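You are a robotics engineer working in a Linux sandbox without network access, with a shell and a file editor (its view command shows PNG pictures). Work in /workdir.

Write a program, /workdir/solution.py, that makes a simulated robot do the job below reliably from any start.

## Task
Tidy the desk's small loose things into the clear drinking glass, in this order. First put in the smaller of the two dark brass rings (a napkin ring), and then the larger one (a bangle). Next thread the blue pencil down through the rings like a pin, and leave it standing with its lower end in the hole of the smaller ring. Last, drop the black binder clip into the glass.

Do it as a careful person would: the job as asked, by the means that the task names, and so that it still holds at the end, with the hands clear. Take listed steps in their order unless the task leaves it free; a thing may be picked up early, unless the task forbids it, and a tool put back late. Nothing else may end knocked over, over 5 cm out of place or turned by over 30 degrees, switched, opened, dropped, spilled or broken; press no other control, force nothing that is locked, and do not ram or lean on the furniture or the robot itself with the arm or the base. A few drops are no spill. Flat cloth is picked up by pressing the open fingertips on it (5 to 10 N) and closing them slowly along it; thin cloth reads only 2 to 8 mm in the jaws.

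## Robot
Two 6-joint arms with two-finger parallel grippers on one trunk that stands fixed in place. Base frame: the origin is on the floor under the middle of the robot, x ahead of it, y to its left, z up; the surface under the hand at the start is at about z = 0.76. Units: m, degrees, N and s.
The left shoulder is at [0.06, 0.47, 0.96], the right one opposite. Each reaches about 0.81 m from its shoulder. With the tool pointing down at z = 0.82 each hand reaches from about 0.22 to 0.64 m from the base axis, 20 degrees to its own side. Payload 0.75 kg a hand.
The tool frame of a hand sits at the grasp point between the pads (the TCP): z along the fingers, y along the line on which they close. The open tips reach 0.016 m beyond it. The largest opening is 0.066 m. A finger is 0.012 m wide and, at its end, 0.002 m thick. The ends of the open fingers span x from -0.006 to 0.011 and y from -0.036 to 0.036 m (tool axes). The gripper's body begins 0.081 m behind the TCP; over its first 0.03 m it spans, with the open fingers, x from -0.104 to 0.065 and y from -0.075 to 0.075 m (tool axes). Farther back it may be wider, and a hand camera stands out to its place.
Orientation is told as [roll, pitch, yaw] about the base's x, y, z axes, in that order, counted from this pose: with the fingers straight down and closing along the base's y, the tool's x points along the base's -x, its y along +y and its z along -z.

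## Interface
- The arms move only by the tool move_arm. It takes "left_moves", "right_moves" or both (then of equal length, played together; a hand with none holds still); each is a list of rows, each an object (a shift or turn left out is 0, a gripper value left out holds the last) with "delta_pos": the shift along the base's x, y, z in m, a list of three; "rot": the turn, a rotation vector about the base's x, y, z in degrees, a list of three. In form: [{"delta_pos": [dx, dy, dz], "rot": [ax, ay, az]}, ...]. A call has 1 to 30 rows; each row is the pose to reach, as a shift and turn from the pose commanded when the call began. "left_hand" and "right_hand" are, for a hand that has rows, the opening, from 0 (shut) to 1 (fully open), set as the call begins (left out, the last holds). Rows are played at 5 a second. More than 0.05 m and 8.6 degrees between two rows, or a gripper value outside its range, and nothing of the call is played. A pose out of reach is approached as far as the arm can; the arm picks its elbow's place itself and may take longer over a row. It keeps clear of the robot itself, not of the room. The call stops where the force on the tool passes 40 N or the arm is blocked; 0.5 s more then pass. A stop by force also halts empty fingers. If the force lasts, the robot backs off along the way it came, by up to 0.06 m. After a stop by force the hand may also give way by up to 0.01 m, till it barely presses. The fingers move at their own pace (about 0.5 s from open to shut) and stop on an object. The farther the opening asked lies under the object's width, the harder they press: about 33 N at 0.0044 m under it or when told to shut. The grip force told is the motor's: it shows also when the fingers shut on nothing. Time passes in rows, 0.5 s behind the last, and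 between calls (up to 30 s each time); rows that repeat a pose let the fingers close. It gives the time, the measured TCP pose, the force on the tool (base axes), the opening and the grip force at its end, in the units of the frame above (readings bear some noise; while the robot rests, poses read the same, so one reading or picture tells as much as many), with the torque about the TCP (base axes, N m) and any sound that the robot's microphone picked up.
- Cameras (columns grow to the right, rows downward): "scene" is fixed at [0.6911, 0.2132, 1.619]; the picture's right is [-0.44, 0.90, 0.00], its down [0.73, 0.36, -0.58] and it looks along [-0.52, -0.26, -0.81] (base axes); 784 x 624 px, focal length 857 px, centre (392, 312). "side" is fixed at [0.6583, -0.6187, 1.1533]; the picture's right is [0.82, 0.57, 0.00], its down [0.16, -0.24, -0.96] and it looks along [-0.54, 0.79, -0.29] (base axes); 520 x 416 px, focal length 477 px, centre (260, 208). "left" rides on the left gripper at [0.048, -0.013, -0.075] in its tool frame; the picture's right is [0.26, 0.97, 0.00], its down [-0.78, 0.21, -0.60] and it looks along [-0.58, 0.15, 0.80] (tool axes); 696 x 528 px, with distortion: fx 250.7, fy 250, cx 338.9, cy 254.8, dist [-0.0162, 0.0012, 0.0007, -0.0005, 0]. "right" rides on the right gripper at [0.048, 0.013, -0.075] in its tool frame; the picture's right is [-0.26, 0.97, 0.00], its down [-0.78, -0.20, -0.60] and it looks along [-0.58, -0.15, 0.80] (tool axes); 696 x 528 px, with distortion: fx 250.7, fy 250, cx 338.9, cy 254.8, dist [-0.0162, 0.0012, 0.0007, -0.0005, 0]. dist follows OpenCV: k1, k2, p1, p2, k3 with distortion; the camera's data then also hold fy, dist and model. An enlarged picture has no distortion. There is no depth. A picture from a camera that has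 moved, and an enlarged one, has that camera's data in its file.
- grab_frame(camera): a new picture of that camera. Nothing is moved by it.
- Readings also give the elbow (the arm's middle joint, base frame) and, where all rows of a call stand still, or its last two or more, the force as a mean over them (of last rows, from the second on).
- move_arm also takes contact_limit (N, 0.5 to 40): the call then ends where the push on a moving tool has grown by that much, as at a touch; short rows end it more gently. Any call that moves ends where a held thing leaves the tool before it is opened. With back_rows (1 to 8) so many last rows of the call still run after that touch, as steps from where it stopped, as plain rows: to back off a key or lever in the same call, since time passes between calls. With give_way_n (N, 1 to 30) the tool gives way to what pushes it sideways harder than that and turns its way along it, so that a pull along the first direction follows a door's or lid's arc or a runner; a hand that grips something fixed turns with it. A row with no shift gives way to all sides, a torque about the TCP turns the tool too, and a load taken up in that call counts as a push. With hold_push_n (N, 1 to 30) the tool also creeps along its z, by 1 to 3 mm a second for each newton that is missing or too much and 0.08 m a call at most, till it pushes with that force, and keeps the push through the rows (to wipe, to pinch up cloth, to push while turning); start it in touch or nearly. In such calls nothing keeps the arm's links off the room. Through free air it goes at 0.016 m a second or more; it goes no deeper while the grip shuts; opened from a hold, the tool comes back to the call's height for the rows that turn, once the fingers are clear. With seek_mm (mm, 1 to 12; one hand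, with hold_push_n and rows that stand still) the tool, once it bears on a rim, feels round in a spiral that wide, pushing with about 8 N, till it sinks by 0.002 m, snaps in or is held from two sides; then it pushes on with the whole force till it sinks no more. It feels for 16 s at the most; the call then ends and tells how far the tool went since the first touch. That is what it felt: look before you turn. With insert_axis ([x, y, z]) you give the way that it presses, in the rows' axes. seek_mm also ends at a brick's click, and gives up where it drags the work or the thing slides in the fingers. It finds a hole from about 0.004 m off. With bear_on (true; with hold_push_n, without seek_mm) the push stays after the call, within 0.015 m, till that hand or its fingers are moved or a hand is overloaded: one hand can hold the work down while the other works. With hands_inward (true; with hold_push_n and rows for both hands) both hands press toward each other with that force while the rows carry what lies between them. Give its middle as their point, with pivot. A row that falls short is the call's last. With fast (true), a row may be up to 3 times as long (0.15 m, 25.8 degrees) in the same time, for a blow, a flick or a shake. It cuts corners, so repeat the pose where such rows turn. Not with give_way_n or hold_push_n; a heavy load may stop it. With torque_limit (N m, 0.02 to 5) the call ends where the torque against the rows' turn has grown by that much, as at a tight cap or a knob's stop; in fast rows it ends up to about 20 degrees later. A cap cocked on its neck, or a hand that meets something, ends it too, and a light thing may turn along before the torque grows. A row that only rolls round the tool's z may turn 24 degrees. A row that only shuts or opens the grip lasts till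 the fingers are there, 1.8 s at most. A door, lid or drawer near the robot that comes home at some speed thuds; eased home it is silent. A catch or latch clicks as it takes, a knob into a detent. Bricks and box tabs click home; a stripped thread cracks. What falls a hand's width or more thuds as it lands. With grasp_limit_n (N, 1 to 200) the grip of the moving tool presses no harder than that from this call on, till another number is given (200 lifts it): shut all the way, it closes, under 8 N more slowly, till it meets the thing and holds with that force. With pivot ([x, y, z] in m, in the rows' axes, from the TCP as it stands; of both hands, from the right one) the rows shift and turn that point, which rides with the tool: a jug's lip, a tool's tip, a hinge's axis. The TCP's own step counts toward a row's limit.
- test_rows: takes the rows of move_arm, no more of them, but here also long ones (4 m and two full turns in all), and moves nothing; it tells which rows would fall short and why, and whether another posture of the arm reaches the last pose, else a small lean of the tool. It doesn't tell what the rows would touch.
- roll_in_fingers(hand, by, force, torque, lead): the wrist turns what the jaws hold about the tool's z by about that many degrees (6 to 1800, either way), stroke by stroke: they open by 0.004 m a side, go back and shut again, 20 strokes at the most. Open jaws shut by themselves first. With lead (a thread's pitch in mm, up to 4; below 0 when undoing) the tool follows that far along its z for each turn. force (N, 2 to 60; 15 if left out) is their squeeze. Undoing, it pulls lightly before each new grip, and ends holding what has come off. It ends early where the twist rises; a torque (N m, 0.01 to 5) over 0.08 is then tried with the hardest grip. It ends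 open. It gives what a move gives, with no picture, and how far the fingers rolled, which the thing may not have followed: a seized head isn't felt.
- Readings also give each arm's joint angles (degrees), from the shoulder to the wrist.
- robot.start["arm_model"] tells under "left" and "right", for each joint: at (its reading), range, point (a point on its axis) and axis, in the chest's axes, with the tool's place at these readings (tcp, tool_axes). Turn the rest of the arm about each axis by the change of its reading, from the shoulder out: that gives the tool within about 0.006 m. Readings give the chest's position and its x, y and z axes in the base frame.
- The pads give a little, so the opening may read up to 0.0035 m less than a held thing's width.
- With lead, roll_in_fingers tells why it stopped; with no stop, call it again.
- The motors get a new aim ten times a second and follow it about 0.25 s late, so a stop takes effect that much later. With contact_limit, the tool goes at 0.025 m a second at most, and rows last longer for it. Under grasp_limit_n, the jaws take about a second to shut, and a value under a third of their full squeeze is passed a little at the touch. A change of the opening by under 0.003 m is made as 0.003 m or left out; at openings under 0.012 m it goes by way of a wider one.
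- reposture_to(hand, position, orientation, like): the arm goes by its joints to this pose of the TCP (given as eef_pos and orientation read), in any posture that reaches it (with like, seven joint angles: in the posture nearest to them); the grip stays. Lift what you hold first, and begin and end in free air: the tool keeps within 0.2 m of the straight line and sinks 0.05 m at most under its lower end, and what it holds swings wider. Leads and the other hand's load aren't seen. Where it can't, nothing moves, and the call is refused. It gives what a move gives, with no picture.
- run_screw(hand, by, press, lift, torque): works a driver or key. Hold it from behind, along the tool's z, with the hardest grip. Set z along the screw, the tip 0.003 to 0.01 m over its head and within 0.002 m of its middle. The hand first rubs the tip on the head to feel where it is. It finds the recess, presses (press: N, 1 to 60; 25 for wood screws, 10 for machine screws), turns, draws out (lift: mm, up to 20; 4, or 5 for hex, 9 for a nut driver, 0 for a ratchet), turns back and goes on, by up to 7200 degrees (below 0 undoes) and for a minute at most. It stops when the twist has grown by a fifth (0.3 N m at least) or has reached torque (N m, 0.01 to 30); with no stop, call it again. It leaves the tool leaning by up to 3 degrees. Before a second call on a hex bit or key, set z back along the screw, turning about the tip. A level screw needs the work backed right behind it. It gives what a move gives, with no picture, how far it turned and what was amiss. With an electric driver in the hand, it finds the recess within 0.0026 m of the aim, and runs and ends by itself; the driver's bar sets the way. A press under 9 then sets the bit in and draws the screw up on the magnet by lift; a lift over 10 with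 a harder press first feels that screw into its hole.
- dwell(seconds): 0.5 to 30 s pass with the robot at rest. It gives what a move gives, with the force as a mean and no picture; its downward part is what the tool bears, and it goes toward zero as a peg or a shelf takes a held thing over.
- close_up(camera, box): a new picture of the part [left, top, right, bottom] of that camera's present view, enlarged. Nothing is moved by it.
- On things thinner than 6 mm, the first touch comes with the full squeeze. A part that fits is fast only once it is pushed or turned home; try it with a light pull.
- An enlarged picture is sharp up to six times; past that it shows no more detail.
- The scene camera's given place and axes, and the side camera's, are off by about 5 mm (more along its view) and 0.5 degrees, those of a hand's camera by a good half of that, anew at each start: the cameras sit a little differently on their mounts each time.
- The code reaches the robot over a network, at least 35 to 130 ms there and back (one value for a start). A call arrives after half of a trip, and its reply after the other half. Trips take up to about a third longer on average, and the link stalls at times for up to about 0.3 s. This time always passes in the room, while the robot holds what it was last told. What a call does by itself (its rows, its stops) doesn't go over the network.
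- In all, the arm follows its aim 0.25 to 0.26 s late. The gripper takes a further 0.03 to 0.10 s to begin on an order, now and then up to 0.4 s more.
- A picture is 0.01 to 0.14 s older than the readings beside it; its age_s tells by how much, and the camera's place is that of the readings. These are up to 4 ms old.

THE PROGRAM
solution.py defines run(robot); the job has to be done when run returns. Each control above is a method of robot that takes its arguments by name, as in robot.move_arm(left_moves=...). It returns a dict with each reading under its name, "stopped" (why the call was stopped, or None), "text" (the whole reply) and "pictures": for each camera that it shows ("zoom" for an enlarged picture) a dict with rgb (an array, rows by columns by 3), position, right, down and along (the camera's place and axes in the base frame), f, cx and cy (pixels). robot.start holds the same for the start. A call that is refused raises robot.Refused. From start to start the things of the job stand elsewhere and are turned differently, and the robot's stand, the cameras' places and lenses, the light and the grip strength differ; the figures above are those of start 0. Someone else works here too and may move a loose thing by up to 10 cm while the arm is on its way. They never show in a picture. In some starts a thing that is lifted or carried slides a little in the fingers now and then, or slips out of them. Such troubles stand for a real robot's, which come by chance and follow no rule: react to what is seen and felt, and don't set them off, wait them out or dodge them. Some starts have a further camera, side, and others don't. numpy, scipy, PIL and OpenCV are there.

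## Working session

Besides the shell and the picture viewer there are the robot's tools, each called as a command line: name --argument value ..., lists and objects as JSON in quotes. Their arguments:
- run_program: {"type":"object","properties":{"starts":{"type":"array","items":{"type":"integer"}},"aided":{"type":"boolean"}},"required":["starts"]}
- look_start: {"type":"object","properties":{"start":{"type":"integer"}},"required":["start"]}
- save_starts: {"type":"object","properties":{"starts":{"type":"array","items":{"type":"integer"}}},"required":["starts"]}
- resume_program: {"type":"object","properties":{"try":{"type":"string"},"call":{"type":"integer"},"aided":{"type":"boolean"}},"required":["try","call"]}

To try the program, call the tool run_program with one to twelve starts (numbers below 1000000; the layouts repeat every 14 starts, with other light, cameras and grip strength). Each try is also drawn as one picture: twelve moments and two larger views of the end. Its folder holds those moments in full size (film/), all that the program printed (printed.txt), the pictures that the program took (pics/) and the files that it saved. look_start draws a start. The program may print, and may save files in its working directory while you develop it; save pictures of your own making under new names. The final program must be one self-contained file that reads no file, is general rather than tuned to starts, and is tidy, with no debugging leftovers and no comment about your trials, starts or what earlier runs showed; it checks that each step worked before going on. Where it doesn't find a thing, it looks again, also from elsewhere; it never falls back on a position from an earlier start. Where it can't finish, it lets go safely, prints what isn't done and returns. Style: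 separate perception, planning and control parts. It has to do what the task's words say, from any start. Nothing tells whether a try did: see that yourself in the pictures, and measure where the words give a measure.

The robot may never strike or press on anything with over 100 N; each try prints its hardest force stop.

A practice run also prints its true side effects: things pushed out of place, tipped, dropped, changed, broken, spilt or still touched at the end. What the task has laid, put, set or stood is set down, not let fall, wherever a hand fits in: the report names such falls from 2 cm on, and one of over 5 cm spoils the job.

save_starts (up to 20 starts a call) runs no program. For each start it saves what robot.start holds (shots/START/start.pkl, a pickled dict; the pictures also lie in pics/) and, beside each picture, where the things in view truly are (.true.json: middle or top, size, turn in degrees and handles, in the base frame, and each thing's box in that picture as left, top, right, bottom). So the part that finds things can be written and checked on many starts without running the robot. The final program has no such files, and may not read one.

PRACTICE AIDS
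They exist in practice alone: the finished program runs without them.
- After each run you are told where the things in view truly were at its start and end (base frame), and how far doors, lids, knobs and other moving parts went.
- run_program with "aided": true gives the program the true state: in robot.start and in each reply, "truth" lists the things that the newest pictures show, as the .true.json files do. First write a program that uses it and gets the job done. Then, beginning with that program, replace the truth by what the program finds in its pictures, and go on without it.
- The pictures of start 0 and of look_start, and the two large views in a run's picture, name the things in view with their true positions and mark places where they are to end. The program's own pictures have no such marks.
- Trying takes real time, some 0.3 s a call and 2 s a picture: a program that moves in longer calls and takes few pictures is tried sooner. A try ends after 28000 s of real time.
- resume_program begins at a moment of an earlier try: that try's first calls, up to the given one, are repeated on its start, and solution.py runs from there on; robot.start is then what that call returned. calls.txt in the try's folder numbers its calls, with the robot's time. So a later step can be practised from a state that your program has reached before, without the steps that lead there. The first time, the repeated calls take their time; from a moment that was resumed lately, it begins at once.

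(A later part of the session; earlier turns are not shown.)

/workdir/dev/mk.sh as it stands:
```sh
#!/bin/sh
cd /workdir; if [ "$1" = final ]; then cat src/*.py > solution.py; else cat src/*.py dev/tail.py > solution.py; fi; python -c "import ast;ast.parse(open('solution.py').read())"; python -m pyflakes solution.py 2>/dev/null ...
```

```bash
cd /workdir && sh dev/mk.sh && wc -l src/*.py solution.py && ls runs | tail -5
```

```text
   243 src/00_base.py
   171 src/10_camera.py
   331 src/20_things.py
   260 src/25_room.py
    70 src/27_watch.py
   429 src/30_plan.py
   161 src/40_control.py
   235 src/45_hands.py
   156 src/50_job.py
  2162 solution.py
  4218 total
023_start2
023_start3
023_start4
023_start5
023_start6
```

```bash
cd /workdir && cat src/00_base.py src/10_camera.py
```

```text
"""Put two brass rings, a pencil and a binder clip into a drinking glass.

The parts of this file: geometry, perception, planning, control, and the job itself.
Lengths are in metres and angles in degrees, in the robot's base frame.
"""
import copy
from dataclasses import dataclass, field, replace
from functools import partial

import cv2
import numpy as np
from scipy import ndimage
from scipy.optimize import least_squares
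from scipy.spatial import cKDTree
from scipy.spatial.transform import Rotation

# ======================================================================================
# Geometry
# ======================================================================================

UP = np.array([0.0, 0.0, 1.0])
LEVEL = np.array([1.0, 1.0, 0.0])
TOOL_DOWN = np.diag([-1.0, 1.0, -1.0])
DESK_Z = 0.76

FULL_GAP = 0.066
TIP = np.array([0.0025, 0.0, 0.016])

RING, BANGLE, PENCIL, CLIP, GLASS = "napkin ring", "bangle", "pencil", "binder clip", "glass"
RADIUS = {RING: 0.0196, BANGLE: 0.0294, GLASS: 0.0387}
TUBE = 0.006
RIM_Z = DESK_Z + 0.092
FLOOR_Z = DESK_Z + 0.012
PENCIL_LENGTH = 0.172
PENCIL_BLUE = (0.016, 0.150)
REST_Z = {RING: DESK_Z + TUBE, BANGLE: DESK_Z + TUBE, PENCIL: DESK_Z + 0.004, CLIP: DESK_Z + 0.006,
          GLASS: RIM_Z - 0.001}


def unit(v):
    v = np.asarray(v, float)
    return v / np.maximum(np.linalg.norm(v, axis=-1, keepdims=True), 1e-12)


def norm(v):
    return float(np.linalg.norm(v))


def turn(rotvec):
    """The rotation matrix of a rotation vector."""
    return Rotation.from_rotvec(np.asarray(rotvec, float), degrees=True).as_matrix()


def turn_between(first, second):
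    """The rotation vector that takes one orientation to another."""
    return Rotation.from_matrix(second @ first.T).as_rotvec(degrees=True)


def heading(azimuth):
    """The level unit vector of an azimuth."""
    a = np.radians(azimuth)
    return np.stack([np.cos(a), np.sin(a), np.zeros_like(a)], axis=-1)


def azimuth_of(v):
    return float(np.degrees(np.arctan2(v[1], v[0])))


def angle_between(a, b):
    return float(np.degrees(np.arccos(np.clip(unit(a) @ unit(b), -1, 1))))


def at_height(point, z):
    return point * LEVEL + np.multiply.outer(z, UP)


def aimed(axes, way, wanted):
    """Tool axes, turned as little as need be for a direction in them to lie along a direction in the room."""
    now = axes @ way
    angle = np.degrees(np.arccos(np.clip(now @ wanted, -1, 1)))
    return turn(unit(np.cross(now, wanted)) * angle[..., None]) @ axes


def axis_turn(axis, angle):
    """Rotation matrices about a base axis (0, 1 or 2), for one angle or an array of them."""
    a = np.radians(np.asarray(angle, float))
    i, j = (axis + 1) % 3, (axis + 2) % 3
    m = np.zeros(a.shape + (3, 3))
    m[..., axis, axis] = 1
    m[..., i, i] = m[..., j, j] = np.cos(a)
    m[..., j, i] = np.sin(a)
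    m[..., i, j] = -np.sin(a)
    return m


def tool_axes(yaw, pitch):
    """The tool's axes with its camera facing an azimuth, and its fingers raised that way from straight down."""
    return axis_turn(2, yaw) @ axis_turn(1, -np.asarray(pitch, float)) @ TOOL_DOWN


def finger_edge(back, gap, x_side, y_side, outer=True):
    """Points on one long edge of a finger, so far back from its tip, in tool axes."""
    wide = 0.005 + 0.26 * np.minimum(back, 0.07)
    thick = 0.0035 + (0.33 if x_side else 0.44) * np.minimum(back, 0.055) if outer else 0.06 * back
    return np.stack([TIP[0] + x_side * wide, y_side * (gap / 2 + thick), TIP[2] - back], axis=-1)


def circle(radius, count):
    return radius * heading(np.arange(count) * 360.0 / count)


def tipped(tilts):
    """The rotation matrices of level rotation vectors, which are given as rows of (x, y)."""
    return turn(np.column_stack([tilts, np.zeros(len(tilts))]))


@dataclass
class Thing:
    """Where a thing is.

    The point is the centre of a ring, of the glass's rim or of the clip's body, or the pencil's tip.
    The way is a ring's axis, the way the pencil points, or the way the clip's handles point.
    """
    kind: str
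    point: np.ndarray
    way: np.ndarray = field(default_factory=UP.copy)
    score: float = 0.0

    def placed(self, pos, axes):
        """A thing given in tool axes, in the room."""
        return replace(self, point=pos + axes @ self.point, way=axes @ self.way)

    def held(self, pos, axes):
        """A thing given in the room, in tool axes."""
        return replace(self, point=(self.point - pos) @ axes, way=self.way @ axes)

    def frame(self):
        """Axes whose third is the thing's way."""
        first = unit(np.cross([0.3, 0.95, 0.1], self.way))
        return np.column_stack([first, np.cross(self.way, first), self.way])

    def spine(self):
        """The centres of a chain of balls that fills the thing, and the balls' radius."""
        if self.kind == PENCIL:
            return self.point - np.linspace(0, PENCIL_LENGTH, 18)[:, None] * self.way, 0.005
        if self.kind == CLIP:
            return self.point + np.linspace(0, 0.032, 4)[:, None] * self.way, 0.015
        return self.point + circle(RADIUS[self.kind], 16) @ self.frame().T, TUBE

    def middle(self):
        return self.point - (self.kind == PENCIL) * PENCIL_LENGTH / 2 * self.way

    def apart(self, other):
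        """How far the parts of a thing on the desk lie from where they do in another sighting, at most."""
        return float(np.linalg.norm((self.spine()[0] - other.spine()[0])[:, :2], axis=1).max())

    def distance(self, points):
        """How far some points are from the thing's surface."""
        centres, radius = self.spine()
        along = (points - self.point) @ self.way
        out = np.linalg.norm(points - self.point - along[..., None] * self.way, axis=-1)
        if self.kind in RADIUS:
            return np.hypot(out - RADIUS[self.kind], along) - radius
        ends = (centres - self.point) @ self.way
        return np.hypot(out, along - np.clip(along, ends.min(), ends.max())) - radius


class Kinematics:
    """One arm: waist, shoulder, elbow, forearm roll, wrist pitch and wrist roll.

    The hand truly lies a little off its readings: turned by the skew, and shifted by the offset.
    """

    JOINTS = [0, 1, 3, 4, 5, 6]
    FLANGE = np.array([[0.0, 0.0, 1.0], [0.0, 1.0, 0.0], [-1.0, 0.0, 0.0]])

    def __init__(self, model, chest):
        points = np.array(model["point"])
        shoulder, elbow, wrist = points[1], points[3], points[5]
        self.shoulder = shoulder + np.round(chest, 3)
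        self.upper = norm(elbow - shoulder)
        self.fore = norm(wrist - elbow)
        self.hand = norm(np.array(model["tcp"]) - wrist)
        self.crank = angle_between(elbow - shoulder, UP) - model["at"][1]
        spin = np.sign(model["axis"][0][2])
        self.signs = np.array([spin, 1, 1, spin, 1, spin])
        self.limits = np.sort(np.array(model["range"])[self.JOINTS] * self.signs[:, None])
        self.skew, self.offset = np.eye(3), np.zeros(3)

    def from_reading(self, angles):
        return np.array(angles)[self.JOINTS] * self.signs

    def chain(self, q):
        """Elbow, wrist, TCP and tool axes for joint angles, as the robot reckons them."""
        q = np.asarray(q, float)
        waist = axis_turn(2, q[..., 0])
        elbow = self.shoulder + self.upper * (waist @ axis_turn(1, q[..., 1] + self.crank))[..., 2]
        fore = waist @ axis_turn(1, q[..., 1] + q[..., 2] - 90)
        wrist = elbow + self.fore * fore[..., 0]
        axes = fore @ axis_turn(0, q[..., 3]) @ axis_turn(1, q[..., 4]) @ axis_turn(0, q[..., 5]) @ self.FLANGE
        return elbow, wrist, wrist + self.hand * axes[..., 2], axes

    def corrected(self, pos, axes):
        return pos + self.offset, self.skew @ axes

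    def pose(self, q):
        return self.corrected(*self.chain(q)[2:])

    def to_wrist(self, pos, axes):
        return pos - self.offset - self.hand * axes[..., 2] @ self.skew - self.shoulder

    def stretch(self, pos, axes):
        """The wrist's distance from the shoulder, as a share of the most that it can be."""
        return np.linalg.norm(self.to_wrist(pos, axes), axis=-1) / (self.upper + self.fore)

    def within_reach(self, pos, axes):
        """The place nearest to a given one, at its height, that the arm reaches with ease."""
        w = self.to_wrist(pos, axes)
        most = np.sqrt(np.maximum((0.97 * (self.upper + self.fore)) ** 2 - w[..., 2] ** 2, 0.04))
        return pos - unit(w * LEVEL) * np.maximum(np.hypot(w[..., 0], w[..., 1]) - most, 0)[..., None]

    def joints(self, pos, axes):
        """Joint angles for a pose, with the elbow up and the wrist bent down; the arm is straight if out of reach."""
        w = self.to_wrist(pos, axes)
        d = np.clip(np.linalg.norm(w, axis=-1), 0.05, 0.9995 * (self.upper + self.fore))
        lift = np.degrees(np.arccos((self.upper ** 2 + d ** 2 - self.fore ** 2) / (2 * self.upper * d)))
        inner = np.degrees(np.arccos((self.upper ** 2 + self.fore ** 2 - d ** 2) / (2 * self.upper * self.fore)))
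        waist = np.degrees(np.arctan2(w[..., 1], w[..., 0]))
        shoulder = np.degrees(np.arctan2(np.hypot(w[..., 0], w[..., 1]), w[..., 2])) - lift - self.crank
        elbow = 180 - inner + self.crank
        fore = axis_turn(2, waist) @ axis_turn(1, shoulder + elbow - 90)
        m = np.swapaxes(fore, -1, -2) @ self.skew.T @ axes @ self.FLANGE.T
        wrist = np.degrees([np.arctan2(m[..., 1, 0], -m[..., 2, 0]), np.arccos(np.clip(m[..., 0, 0], -1, 1)),
                            np.arctan2(m[..., 0, 1], m[..., 0, 2])])
        return np.stack([waist, shoulder, elbow, *wrist], axis=-1)

    def jacobian(self, q):
        """Shift of the TCP and turn of the tool per degree of each joint."""
        pos, axes = self.pose(q)
        moved, turned = self.pose(q + 0.01 * np.eye(6))
        spins = Rotation.from_matrix(turned @ axes.T).as_rotvec(degrees=True)
        return (moved - pos).T / 0.01, spins.T / 0.01



# ======================================================================================
# Perception: pictures
# ======================================================================================


def lookup(image, xy, outside=0.0):
    """The image's values at any array of (column, row) places."""
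    flat = np.asarray(xy, np.float32).reshape(-1, 2)
    rows = np.resize(flat, (len(flat) // 4096 + 1, 4096, 2))
    values = cv2.remap(image, rows, None, cv2.INTER_LINEAR, borderValue=(outside,) * 4)
    return values.reshape(-1, *image.shape[2:])[:len(flat)].reshape(xy.shape[:-1] + image.shape[2:])


def blur(image, sigma):
    return cv2.GaussianBlur(image, (0, 0), sigma)


def grid(*axes):
    """All combinations of the values of some axes, one to a row."""
    return np.stack(np.meshgrid(*axes, indexing="ij"), axis=-1).reshape(-1, len(axes))


def climb(score, start, steps, reaches=(3, 2, 2)):
    """Maximise a score of rows of parameters, on grids that get finer; gives the best row and its score."""
    best, steps = np.asarray(start, float), np.asarray(steps, float)
    for reach in reaches:
        rows = best + steps * grid(*[np.arange(-n, n + 1) for n in np.broadcast_to(reach, best.shape)])
        scores = score(rows)
        best, steps = rows[np.argmax(scores)], steps / 2.5
    return best, float(scores.max())


def white_balance(rgb):
    """Gains that make the picture's least red parts, which are the robot and paper, grey."""
    pixels = rgb[::4, ::4].reshape(-1, 3).astype(float)
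    logs = np.log(pixels[(pixels.min(axis=1) > 20) & (pixels.max(axis=1) < 250)])
    order = np.argsort(logs[:, 0] - logs[:, 2])
    grey = np.median((logs - logs.mean(axis=1, keepdims=True))[order[len(order) // 20:len(order) // 3]], axis=0)
    return np.exp(-grey).astype(np.float32)


class View:
    """A picture, the camera that took it, and which of its pixels show the room."""

    def __init__(self, picture, gains):
        self.rgb = picture["rgb"] * gains
        self.position = np.array(picture["position"], float)
        self.axes = np.column_stack([picture["right"], picture["down"], picture["along"]])
        self.focal = np.array([picture["f"], picture.get("fy", picture["f"])])
        self.middle = np.array([picture["cx"], picture["cy"]])
        self.lens = picture.get("dist", np.zeros(4))[:4]
        self.clear = np.ones(self.rgb.shape[:2], np.float32)

    def moved(self, shift=0.0, spin=np.eye(3), pivot=0.0):
        """The same picture, held to be taken from a corrected place."""
        other = copy.copy(self)
        other.position = pivot + spin @ (self.position - pivot) + shift
        other.axes = spin @ self.axes
        other.clear = self.clear.copy()
        return other

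    def project(self, points):
        local = (points - self.position) @ self.axes
        depth = np.maximum(local[..., 2], 0.3 * np.linalg.norm(local, axis=-1))
        x, y = local[..., 0] / depth, local[..., 1] / depth
        k1, k2, p1, p2 = self.lens
        r2 = x * x + y * y
        swell = 1 + k1 * r2 + k2 * r2 * r2
        return self.middle + self.focal * np.stack([x * swell + 2 * p1 * x * y + p2 * (r2 + 2 * x * x),
                                                    y * swell + 2 * p2 * x * y + p1 * (r2 + 2 * y * y)], axis=-1)

    def shows(self, points):
        return lookup(self.clear, self.project(points)) > 0.99

    def hide(self, points):
        """Mark what lies behind the convex hull of some points as not seen."""
        cv2.fillConvexPoly(self.clear, cv2.convexHull(self.project(points).astype(np.int32)), 0)

    def grain(self, point):
        """The size of a pixel at a point."""
        return norm(point - self.position) / self.focal[0]


class Patch:
    """A view laid out on a plane at a fixed scale, with the colour measures that tell the things from wood."""

    def __init__(self, view, centre, half, step, axes=np.eye(3)):
        self.view, self.centre, self.step, self.axes = view, np.asarray(centre, float), step, axes
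        self.middle = np.round(np.broadcast_to(half, 2) / step).astype(int)
        cells = np.stack(np.meshgrid(*[np.arange(2 * n + 1) for n in self.middle]), axis=-1)
        pixels = view.project(self.point(cells))
        self.seen = (lookup(view.clear, pixels) > 0.99).astype(np.float32)
        red, green, blue = np.moveaxis(np.log(lookup(view.rgb, pixels) + 4), -1, 0)
        self.light = (red + green + blue) / 3
        self.redness = red - blue
        self.brass = (green - blue) - 0.55 * (red - green)

    def point(self, cells):
        """The points of the plane at (column, row) places."""
        return self.centre + (self.step * (np.asarray(cells) - self.middle)) @ self.axes[:, :2].T

    def cell(self, points):
        """The (column, row) places at which the camera sees any points."""
        eye = (self.view.position - self.centre) @ self.axes
        rays = (points - self.view.position) @ self.axes
        return (eye[:2] - rays[..., :2] * eye[2] / rays[..., 2:]) / self.step + self.middle

    def at(self, image, points):
        return lookup(image, self.cell(points))

    def blur(self, image, sigma):
        return blur(image * self.seen, sigma / self.step) / (blur(self.seen, sigma / self.step) + 1e-4)

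    def peaks(self, image, apart, count):
        """The points at which an image is highest, best first."""
        size = int(apart / self.step) | 1
        rows, columns = np.nonzero((image >= cv2.dilate(image, np.ones((size, size)))) & (image > 0.02))
        best = np.argsort(-image[rows, columns])[:count]
        return self.point(np.column_stack([columns[best], rows[best]]))


def hide_fingers(view, pos, axes, gap):
    """Mark the parts of a hand's picture that its own gripper fills."""
    for side in (-1, 1):
        for back in ([-0.0015, 0.03], [0.03, 0.047], [0.047, 0.085]):
            edges = [finger_edge(np.array(back), gap + wider, x, side, outer) + [0.001 * x, 0, 0]
                     for x in (-1, 0, 1) for outer, wider in ((True, 0.002), (False, -0.003))]
            view.hide(pos + np.vstack(edges) @ axes.T)
    view.hide(pos + grid([-0.06], np.linspace(-0.15, 0.15, 7), [-0.047, -0.09]) @ axes.T)


def hide_thing(view, thing):
    """Mark the parts of a picture that a thing fills."""
    centres, radius = thing.spine()
    for centre in centres:
        view.hide(centre + (radius + 0.003) * circle(1.0, 10) @ view.axes.T)


def finger_outline(gap):
    """Points on the fingertips' outline as a hand's camera sees it, and points just beyond each of them."""
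    points, beyond = [], []
    for side in (-1, 1):
        near = finger_edge(np.array([0.0, 0.025]), gap, 1, side)
        far = finger_edge(np.array([0.0, 0.03]), gap, -1, side, outer=False)
        for first, last in (near, far, (finger_edge(0.0, gap, 1, side, outer=False), far[0])):
            run = np.linspace(first, last, 12)[1:-1]
            points.append(run)
            beyond.append(run + 0.01 * (last - first))
    return np.vstack(points), np.vstack(beyond)


def fit_mount(shots):
    """Where a hand's camera sits beside its given place, in tool axes, from the fingertips in its pictures."""
    edges = 0
    for shot in shots:
        logs = np.log(blur(shot.view.rgb, 1.0) + 4)
        dx, dy = cv2.Sobel(logs, -1, 1, 0), cv2.Sobel(logs, -1, 0, 1)
        tensor = np.stack([(dx * dx).sum(-1), 2 * (dx * dy).sum(-1), (dy * dy).sum(-1)], axis=-1)
        edges = edges + tensor / (tensor[..., :1] + tensor[..., 2:] + 0.02) ** 0.8
    view, axes = shots[-1].view, shots[-1].axes
    points, beyond = (shots[-1].pos + p @ axes.T for p in finger_outline(shots[-1].gap))
    along = unit(view.project(beyond) - view.project(points))
    across = np.stack([along[:, 1] ** 2, -along[:, 0] * along[:, 1], along[:, 0] ** 2], axis=-1)

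    def score(shifts):
        pixels = view.project(points - (shifts @ axes.T)[:, None])
        return (lookup(edges, pixels) * across).sum(-1).mean(-1)

    return climb(score, np.zeros(3), [0.001, 0.001, 0.001], (11, 2, 2))[0]
```

run_program --starts '[21,22,23,24,25,26]' --aided true

```text
start 21: the program ran to its end; ended at 426 s after 336 calls; force stops 0; side effects: none; picture: runs/024_start21/film.png
truly, at the start (base frame, m): napkin ring middle [0.383, -0.157, 0.766], turned -100.0 degrees; tumbler middle [0.368, -0.033, 0.806], turned 45.0 degrees; brass bangle middle [0.516, -0.162, 0.766], turned 43.0 degrees; pencil middle [0.536, 0.057, 0.764], turned 154.0 degrees; binder clip middle [0.617, -0.15, 0.768], turned -51.0 degrees; letter middle [0.51, -0.495, 0.787], its own corners [[0.373, -0.418, 0.79], [0.401, -0.605, 0.77], [0.647, -0.572, 0.789], [0.618, -0.385, 0.766]], 100% lying open; stapled manual middle [0.525, -0.46, 0.763], turned -82.0 degrees; monitor middle [0.8, -0.265, 0.975], turned -88.0 degrees; keyboard middle [0.545, -0.575, 0.778], turned -52.0 degrees; usb stick middle [0.64, -0.25, 0.764], turned -20.0 degrees; lid middle [0.675, -0.02, 0.844], turned -90.0 degrees; lid middle [0.64, -0.08, 0.799], turned -90.0 degrees; monitor power key middle [0.761, -0.492, 0.863], slid to -0.0 (shut 0.0, open 0.003); keyboard enter key middle [0.586, -0.622, 0.786], slid to -0.0 (shut 0.0, open 0.003); stapled report middle [0.6, 0.27, 0.773], turned -70.0 degrees; file folder middle [0.57, 0.3, 0.764], turned -30.0 degrees
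truly, at the end (base frame, m): napkin ring middle [0.366, -0.039, 0.778], turned -9.0 degrees; tumbler middle [0.368, -0.033, 0.806], turned 46.0 degrees; brass bangle middle [0.369, -0.033, 0.845], turned -154.0 degrees; pencil middle [0.359, -0.011, 0.851], turned -58.0 degrees; binder clip middle [0.375, -0.041, 0.8], turned -177.0 degrees; letter middle [0.51, -0.495, 0.787], its own corners [[0.373, -0.418, 0.79], [0.401, -0.605, 0.77], [0.647, -0.572, 0.789], [0.618, -0.385, 0.766]], 100% lying open; stapled manual middle [0.525, -0.46, 0.763], turned -82.0 degrees; keyboard middle [0.545, -0.575, 0.778], turned -52.0 degrees; file folder middle [0.57, 0.3, 0.764], turned -30.0 degrees; keyboard enter key middle [0.586, -0.622, 0.786], slid to -0.0 (shut 0.0, open 0.003); file folder middle [0.61, 0.276, 0.781], turned 14.0 degrees; stapled report middle [0.6, 0.27, 0.773], turned -70.0 degrees
truly, parts that move: monitor power key slides from 0 (shut) to 3 (open) mm: -0 at the start, -0 to -0 on the way, -0 at the end; keyboard enter key slides from 0 (shut) to 3 (open) mm: -0 at the start, -0 to -0 on the way, -0 at the end; keyboard tray slides from 0 (shut) to 280 (open) mm: 0 at the start, 0 to 0 on the way, 0 at the end; computer backup key slides from 0 (shut) to 3 (open) mm: -0 at the start, -0 to -0 on the way, -0 at the end; keyboard print key slides from 0 (shut) to 3 (open) mm: -0 at the start, -0 to -0 on the way, -0 at the end

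start 22: the program ran to its end; ended at 612 s after 488 calls; force stops 0; side effects: none; picture: runs/024_start22/film.png
truly, at the start (base frame, m): napkin ring middle [0.24, -0.051, 0.766], turned 170.0 degrees; tumbler middle [0.453, 0.099, 0.806], turned 178.0 degrees; brass bangle middle [0.372, -0.116, 0.766], turned -123.0 degrees; pencil middle [0.249, 0.13, 0.764], turned 95.0 degrees; binder clip middle [0.442, 0.0, 0.768], turned 26.0 degrees; lid middle [0.575, 0.13, 0.844], turned -90.0 degrees; letter middle [0.41, -0.345, 0.787], its own corners [[0.273, -0.268, 0.79], [0.301, -0.455, 0.77], [0.547, -0.422, 0.789], [0.518, -0.235, 0.766]], 100% lying open; stapled manual middle [0.425, -0.31, 0.763], turned -82.0 degrees; lid middle [0.54, 0.07, 0.799], turned -90.0 degrees; usb stick middle [0.54, -0.1, 0.764], turned -20.0 degrees; monitor middle [0.7, -0.115, 0.975], turned -88.0 degrees; vitamin bottle middle [0.575, 0.13, 0.804], turned -90.0 degrees; balm jar middle [0.54, 0.07, 0.781], turned -90.0 degrees; lid middle [0.67, 0.19, 0.879], turned -90.0 degrees; keyboard middle [0.445, -0.425, 0.778], turned -52.0 degrees; file folder middle [0.55, 0.402, 0.798], turned 58.0 degrees
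truly, at the end (base frame, m): napkin ring middle [0.456, 0.1, 0.778], turned 77.0 degrees; tumbler middle [0.453, 0.099, 0.806], turned 178.0 degrees; brass bangle middle [0.453, 0.099, 0.835], turned -65.0 degrees; pencil middle [0.429, 0.088, 0.848], turned 22.0 degrees; binder clip middle [0.464, 0.098, 0.851], turned -160.0 degrees; letter middle [0.41, -0.345, 0.787], its own corners [[0.273, -0.268, 0.79], [0.301, -0.455, 0.77], [0.547, -0.422, 0.789], [0.518, -0.235, 0.766]], 100% lying open; keyboard middle [0.445, -0.425, 0.778], turned -52.0 degrees; keyboard enter key middle [0.485, -0.472, 0.786], slid to -0.0 (shut 0.0, open 0.003); file folder middle [0.47, 0.45, 0.764], turned -30.0 degrees; legal pad middle [0.37, -0.58, 0.763], turned 10.0 degrees; file folder middle [0.51, 0.426, 0.781], turned 14.0 degrees; stapled report middle [0.5, 0.42, 0.773], turned -70.0 degrees; stapled manual middle [0.425, -0.31, 0.763], turned -82.0 degrees; letter middle [0.55, 0.42, 0.803], its own corners [[0.374, 0.413, 0.803], [0.513, 0.248, 0.803], [0.726, 0.427, 0.803], [0.588, 0.592, 0.803]], 100% lying open; stapled report middle [0.54, 0.42, 0.79], turned -30.0 degrees; file folder middle [0.55, 0.402, 0.798], turned 58.0 degrees
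truly, parts that move: monitor power key slides from 0 (shut) to 3 (open) mm: -0 at the start, -0 to -0 on the way, -0 at the end; keyboard enter key slides from 0 (shut) to 3 (open) mm: -0 at the start, -0 to -0 on the way, -0 at the end; keyboard print key slides from 0 (shut) to 3 (open) mm: -0 at the start, -0 to -0 on the way, -0 at the end
the pencil is not where it was
the glass does not stand still, or is not to be seen; trying again
the glass does not stand still, or is not to be seen
the glass does not stand still, or is not to be seen; trying again
the glass does not stand still, or is not to be seen

start 23: the program ran to its end; ended at 455 s after 350 calls; force stops 0; side effects: none; picture: runs/024_start23/film.png
truly, at the start (base frame, m): napkin ring middle [0.384, -0.01, 0.766], turned 152.0 degrees; tumbler middle [0.268, 0.086, 0.806], turned 3.0 degrees; brass bangle middle [0.329, -0.12, 0.766], turned -69.0 degrees; pencil middle [0.393, 0.192, 0.764], turned 176.0 degrees; binder clip middle [0.465, -0.085, 0.768], turned -78.0 degrees; lid middle [0.575, 0.13, 0.844], turned -90.0 degrees; lid middle [0.54, 0.07, 0.799], turned -90.0 degrees; letter middle [0.41, -0.345, 0.787], its own corners [[0.273, -0.268, 0.79], [0.301, -0.455, 0.77], [0.547, -0.422, 0.789], [0.518, -0.235, 0.766]], 100% lying open; balm jar middle [0.54, 0.07, 0.781], turned -90.0 degrees; vitamin bottle middle [0.575, 0.13, 0.804], turned -90.0 degrees; stapled manual middle [0.425, -0.31, 0.763], turned -82.0 degrees; usb stick middle [0.54, -0.1, 0.764], turned -20.0 degrees; monitor middle [0.7, -0.115, 0.975], turned -88.0 degrees; lid middle [0.67, 0.19, 0.879], turned -90.0 degrees; keyboard middle [0.445, -0.425, 0.778], turned -52.0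 degrees; ink bottle middle [0.67, 0.19, 0.821], turned -90.0 degrees
truly, at the end (base frame, m): napkin ring middle [0.268, 0.08, 0.778], turned 23.0 degrees; tumbler middle [0.268, 0.086, 0.806], turned 2.0 degrees; brass bangle middle [0.268, 0.087, 0.834], turned -82.0 degrees; pencil middle [0.251, 0.1, 0.852], turned -70.0 degrees; binder clip middle [0.274, 0.085, 0.798], turned -154.0 degrees; letter middle [0.41, -0.345, 0.787], its own corners [[0.273, -0.268, 0.79], [0.301, -0.455, 0.77], [0.547, -0.422, 0.789], [0.518, -0.235, 0.766]], 100% lying open; keyboard middle [0.445, -0.425, 0.778], turned -52.0 degrees; keyboard enter key middle [0.485, -0.472, 0.786], slid to -0.0 (shut 0.0, open 0.003); stapled manual middle [0.425, -0.31, 0.763], turned -82.0 degrees; file folder middle [0.47, 0.45, 0.764], turned -30.0 degrees; legal pad middle [0.37, -0.58, 0.763], turned 10.0 degrees; file folder middle [0.51, 0.426, 0.781], turned 14.0 degrees; stapled report middle [0.5, 0.42, 0.773], turned -70.0 degrees; letter middle [0.55, 0.42, 0.803], its own corners [[0.374, 0.413, 0.803], [0.513, 0.248, 0.803], [0.726, 0.427, 0.803], [0.588, 0.592, 0.803]], 100% lying open; stapled report middle [0.54, 0.42, 0.79], turned -30.0 degrees; file folder middle [0.55, 0.402, 0.798], turned 58.0 degrees
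truly, parts that move: monitor power key slides from 0 (shut) to 3 (open) mm: -0 at the start, -0 to -0 on the way, -0 at the end; keyboard enter key slides from 0 (shut) to 3 (open) mm: -0 at the start, -0 to -0 on the way, -0 at the end; keyboard print key slides from 0 (shut) to 3 (open) mm: -0 at the start, -0 to -0 on the way, -0 at the end
the fingers missed the pencil
the glass does not stand still, or is not to be seen; trying again

start 24: the program ran to its end; ended at 446 s after 340 calls; force stops 0; side effects: none; picture: runs/024_start24/film.png
truly, at the start (base frame, m): napkin ring middle [0.27, 0.041, 0.766], turned 87.0 degrees; tumbler middle [0.428, 0.074, 0.806], turned -12.0 degrees; brass bangle middle [0.378, -0.142, 0.766], turned -175.0 degrees; pencil middle [0.352, 0.185, 0.764], turned -12.0 degrees; binder clip middle [0.454, -0.025, 0.768], turned -23.0 degrees; lid middle [0.575, 0.13, 0.844], turned -90.0 degrees; lid middle [0.54, 0.07, 0.799], turned -90.0 degrees; vitamin bottle middle [0.575, 0.13, 0.804], turned -90.0 degrees; balm jar middle [0.54, 0.07, 0.781], turned -90.0 degrees; usb stick middle [0.54, -0.1, 0.764], turned -20.0 degrees; lid middle [0.67, 0.19, 0.879], turned -90.0 degrees; monitor middle [0.7, -0.115, 0.975], turned -88.0 degrees; stapled manual middle [0.425, -0.31, 0.763], turned -82.0 degrees; letter middle [0.41, -0.345, 0.787], its own corners [[0.273, -0.268, 0.79], [0.301, -0.455, 0.77], [0.547, -0.422, 0.789], [0.518, -0.235, 0.766]], 100% lying open; file folder middle [0.55, 0.402, 0.798], turned 58.0 degrees; stapled report middle [0.5, 0.42, 0.773], turned -70.0 degrees
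truly, at the end (base frame, m): napkin ring middle [0.434, 0.078, 0.778], turned 108.0 degrees; tumbler middle [0.428, 0.075, 0.806], turned -12.0 degrees; brass bangle middle [0.428, 0.075, 0.837], turned -173.0 degrees; pencil middle [0.429, 0.049, 0.847], turned 79.0 degrees; binder clip middle [0.416, 0.089, 0.799], turned 17.0 degrees; letter middle [0.41, -0.345, 0.787], its own corners [[0.273, -0.268, 0.79], [0.301, -0.455, 0.77], [0.547, -0.422, 0.789], [0.518, -0.235, 0.766]], 100% lying open; keyboard middle [0.445, -0.425, 0.778], turned -52.0 degrees; keyboard enter key middle [0.485, -0.472, 0.786], slid to -0.0 (shut 0.0, open 0.003); file folder middle [0.47, 0.45, 0.764], turned -30.0 degrees; stapled manual middle [0.425, -0.31, 0.763], turned -82.0 degrees; legal pad middle [0.37, -0.58, 0.763], turned 10.0 degrees; file folder middle [0.51, 0.426, 0.781], turned 14.0 degrees; stapled report middle [0.5, 0.42, 0.773], turned -70.0 degrees; letter middle [0.55, 0.42, 0.803], its own corners [[0.374, 0.413, 0.803], [0.513, 0.248, 0.803], [0.726, 0.427, 0.803], [0.588, 0.592, 0.803]], 100% lying open; stapled report middle [0.54, 0.42, 0.79], turned -30.0 degrees; file folder middle [0.55, 0.402, 0.798], turned 58.0 degrees
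truly, parts that move: monitor power key slides from 0 (shut) to 3 (open) mm: -0 at the start, -0 to -0 on the way, -0 at the end; keyboard enter key slides from 0 (shut) to 3 (open) mm: -0 at the start, -0 to -0 on the way, -0 at the end; keyboard print key slides from 0 (shut) to 3 (open) mm: -0 at the start, -0 to -0 on the way, -0 at the end

start 25: the program ran to its end; ended at 408 s after 321 calls; force stops 0; side effects: none; picture: runs/024_start25/film.png
truly, at the start (base frame, m): napkin ring middle [0.244, -0.046, 0.766], turned 95.0 degrees; tumbler middle [0.311, 0.097, 0.806], turned 107.0 degrees; brass bangle middle [0.439, -0.131, 0.766], turned 87.0 degrees; pencil middle [0.326, 0.197, 0.764], turned 21.0 degrees; binder clip middle [0.469, -0.027, 0.768], turned -43.0 degrees; lid middle [0.575, 0.13, 0.844], turned -90.0 degrees; lid middle [0.54, 0.07, 0.799], turned -90.0 degrees; letter middle [0.41, -0.345, 0.787], its own corners [[0.273, -0.268, 0.79], [0.301, -0.455, 0.77], [0.547, -0.422, 0.789], [0.518, -0.235, 0.766]], 100% lying open; stapled manual middle [0.425, -0.31, 0.763], turned -82.0 degrees; balm jar middle [0.54, 0.07, 0.781], turned -90.0 degrees; vitamin bottle middle [0.575, 0.13, 0.804], turned -90.0 degrees; usb stick middle [0.54, -0.1, 0.764], turned -20.0 degrees; monitor middle [0.7, -0.115, 0.975], turned -88.0 degrees; lid middle [0.67, 0.19, 0.879], turned -90.0 degrees; keyboard middle [0.445, -0.425, 0.778], turned -52.0 degrees; ink bottle middle [0.67, 0.19, 0.821], turned -90.0 degrees
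truly, at the end (base frame, m): napkin ring middle [0.311, 0.093, 0.778], turned -104.0 degrees; tumbler middle [0.311, 0.097, 0.806], turned 106.0 degrees; brass bangle middle [0.311, 0.098, 0.834], turned 131.0 degrees; pencil middle [0.306, 0.115, 0.851], turned -81.0 degrees; binder clip middle [0.319, 0.089, 0.809], turned -166.0 degrees; letter middle [0.41, -0.345, 0.787], its own corners [[0.273, -0.268, 0.79], [0.301, -0.455, 0.77], [0.547, -0.422, 0.789], [0.518, -0.235, 0.766]], 100% lying open; keyboard middle [0.445, -0.425, 0.778], turned -52.0 degrees; keyboard enter key middle [0.485, -0.472, 0.786], slid to -0.0 (shut 0.0, open 0.003); file folder middle [0.47, 0.45, 0.764], turned -30.0 degrees; stapled manual middle [0.425, -0.31, 0.763], turned -82.0 degrees; legal pad middle [0.37, -0.58, 0.763], turned 10.0 degrees; file folder middle [0.51, 0.426, 0.781], turned 14.0 degrees; stapled report middle [0.5, 0.42, 0.773], turned -70.0 degrees; letter middle [0.551, 0.424, 0.803], its own corners [[0.375, 0.419, 0.803], [0.512, 0.252, 0.803], [0.727, 0.43, 0.803], [0.59, 0.597, 0.803]], 100% lying open; stapled report middle [0.54, 0.42, 0.79], turned -30.0 degrees; file folder middle [0.551, 0.407, 0.798], turned 58.0 degrees
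truly, parts that move: monitor power key slides from 0 (shut) to 3 (open) mm: -0 at the start, -0 to -0 on the way, -0 at the end; keyboard enter key slides from 0 (shut) to 3 (open) mm: -0 at the start, -0 to -0 on the way, -0 at the end; keyboard print key slides from 0 (shut) to 3 (open) mm: -0 at the start, -0 to -0 on the way, -0 at the end; keyboard sleep key slides from 0 (shut) to 3 (open) mm: -0 at the start, -0 to -0 on the way, -0 at the end

start 26: the program ran to its end; ended at 641 s after 555 calls; force stops 0; side effects: none; picture: runs/024_start26/film.png
truly, at the start (base frame, m): napkin ring middle [0.303, -0.093, 0.766], turned 61.0 degrees; tumbler middle [0.33, 0.1, 0.806], turned -90.0 degrees; brass bangle middle [0.435, -0.122, 0.766], turned -7.0 degrees; pencil middle [0.25, 0.35, 0.764], turned 85.0 degrees; binder clip middle [0.438, 0.054, 0.768], turned -98.0 degrees; lid middle [0.575, 0.13, 0.844], turned -90.0 degrees; lid middle [0.54, 0.07, 0.799], turned -90.0 degrees; balm jar middle [0.54, 0.07, 0.781], turned -90.0 degrees; vitamin bottle middle [0.575, 0.13, 0.804], turned -90.0 degrees; lid middle [0.67, 0.19, 0.879], turned -90.0 degrees; usb stick middle [0.54, -0.1, 0.764], turned -20.0 degrees; ink bottle middle [0.67, 0.19, 0.821], turned -90.0 degrees; monitor middle [0.7, -0.115, 0.975], turned -88.0 degrees; file folder middle [0.55, 0.402, 0.798], turned 58.0 degrees; stapled report middle [0.5, 0.42, 0.773], turned -70.0 degrees; file folder middle [0.51, 0.426, 0.781], turned 14.0 degrees
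truly, at the end (base frame, m): napkin ring middle [0.33, 0.099, 0.778], turned -161.0 degrees; tumbler middle [0.33, 0.1, 0.806], turned -90.0 degrees; brass bangle middle [0.33, 0.1, 0.831], turned -3.0 degrees; pencil middle [0.342, 0.111, 0.853], turned -146.0 degrees; binder clip middle [0.318, 0.098, 0.813], turned 99.0 degrees; letter middle [0.41, -0.345, 0.787], its own corners [[0.273, -0.268, 0.79], [0.301, -0.455, 0.77], [0.547, -0.422, 0.789], [0.518, -0.235, 0.766]], 100% lying open; keyboard middle [0.445, -0.425, 0.778], turned -52.0 degrees; keyboard enter key middle [0.486, -0.472, 0.786], slid to -0.0 (shut 0.0, open 0.003); stapled manual middle [0.425, -0.31, 0.763], turned -82.0 degrees; file folder middle [0.47, 0.45, 0.764], turned -30.0 degrees; legal pad middle [0.37, -0.58, 0.763], turned 10.0 degrees; file folder middle [0.51, 0.426, 0.781], turned 14.0 degrees; stapled report middle [0.5, 0.42, 0.773], turned -70.0 degrees; letter middle [0.55, 0.42, 0.803], its own corners [[0.374, 0.413, 0.803], [0.512, 0.248, 0.803], [0.726, 0.427, 0.803], [0.587, 0.592, 0.803]], 100% lying open; stapled report middle [0.54, 0.42, 0.79], turned -30.0 degrees; file folder middle [0.55, 0.402, 0.798], turned 58.0 degrees
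truly, parts that move: monitor power key slides from 0 (shut) to 3 (open) mm: -0 at the start, -0 to -0 on the way, -0 at the end; keyboard enter key slides from 0 (shut) to 3 (open) mm: -0 at the start, -0 to -0 on the way, -0 at the end; keyboard print key slides from 0 (shut) to 3 (open) mm: -0 at the start, -0 to -0 on the way, -0 at the end
the glass does not stand still, or is not to be seen; trying again
the glass does not stand still, or is not to be seen
the glass does not stand still, or is not to be seen; trying again
the glass does not stand still, or is not to be seen
the glass does not stand still, or is not to be seen; trying again
the glass does not stand still, or is not to be seen
```

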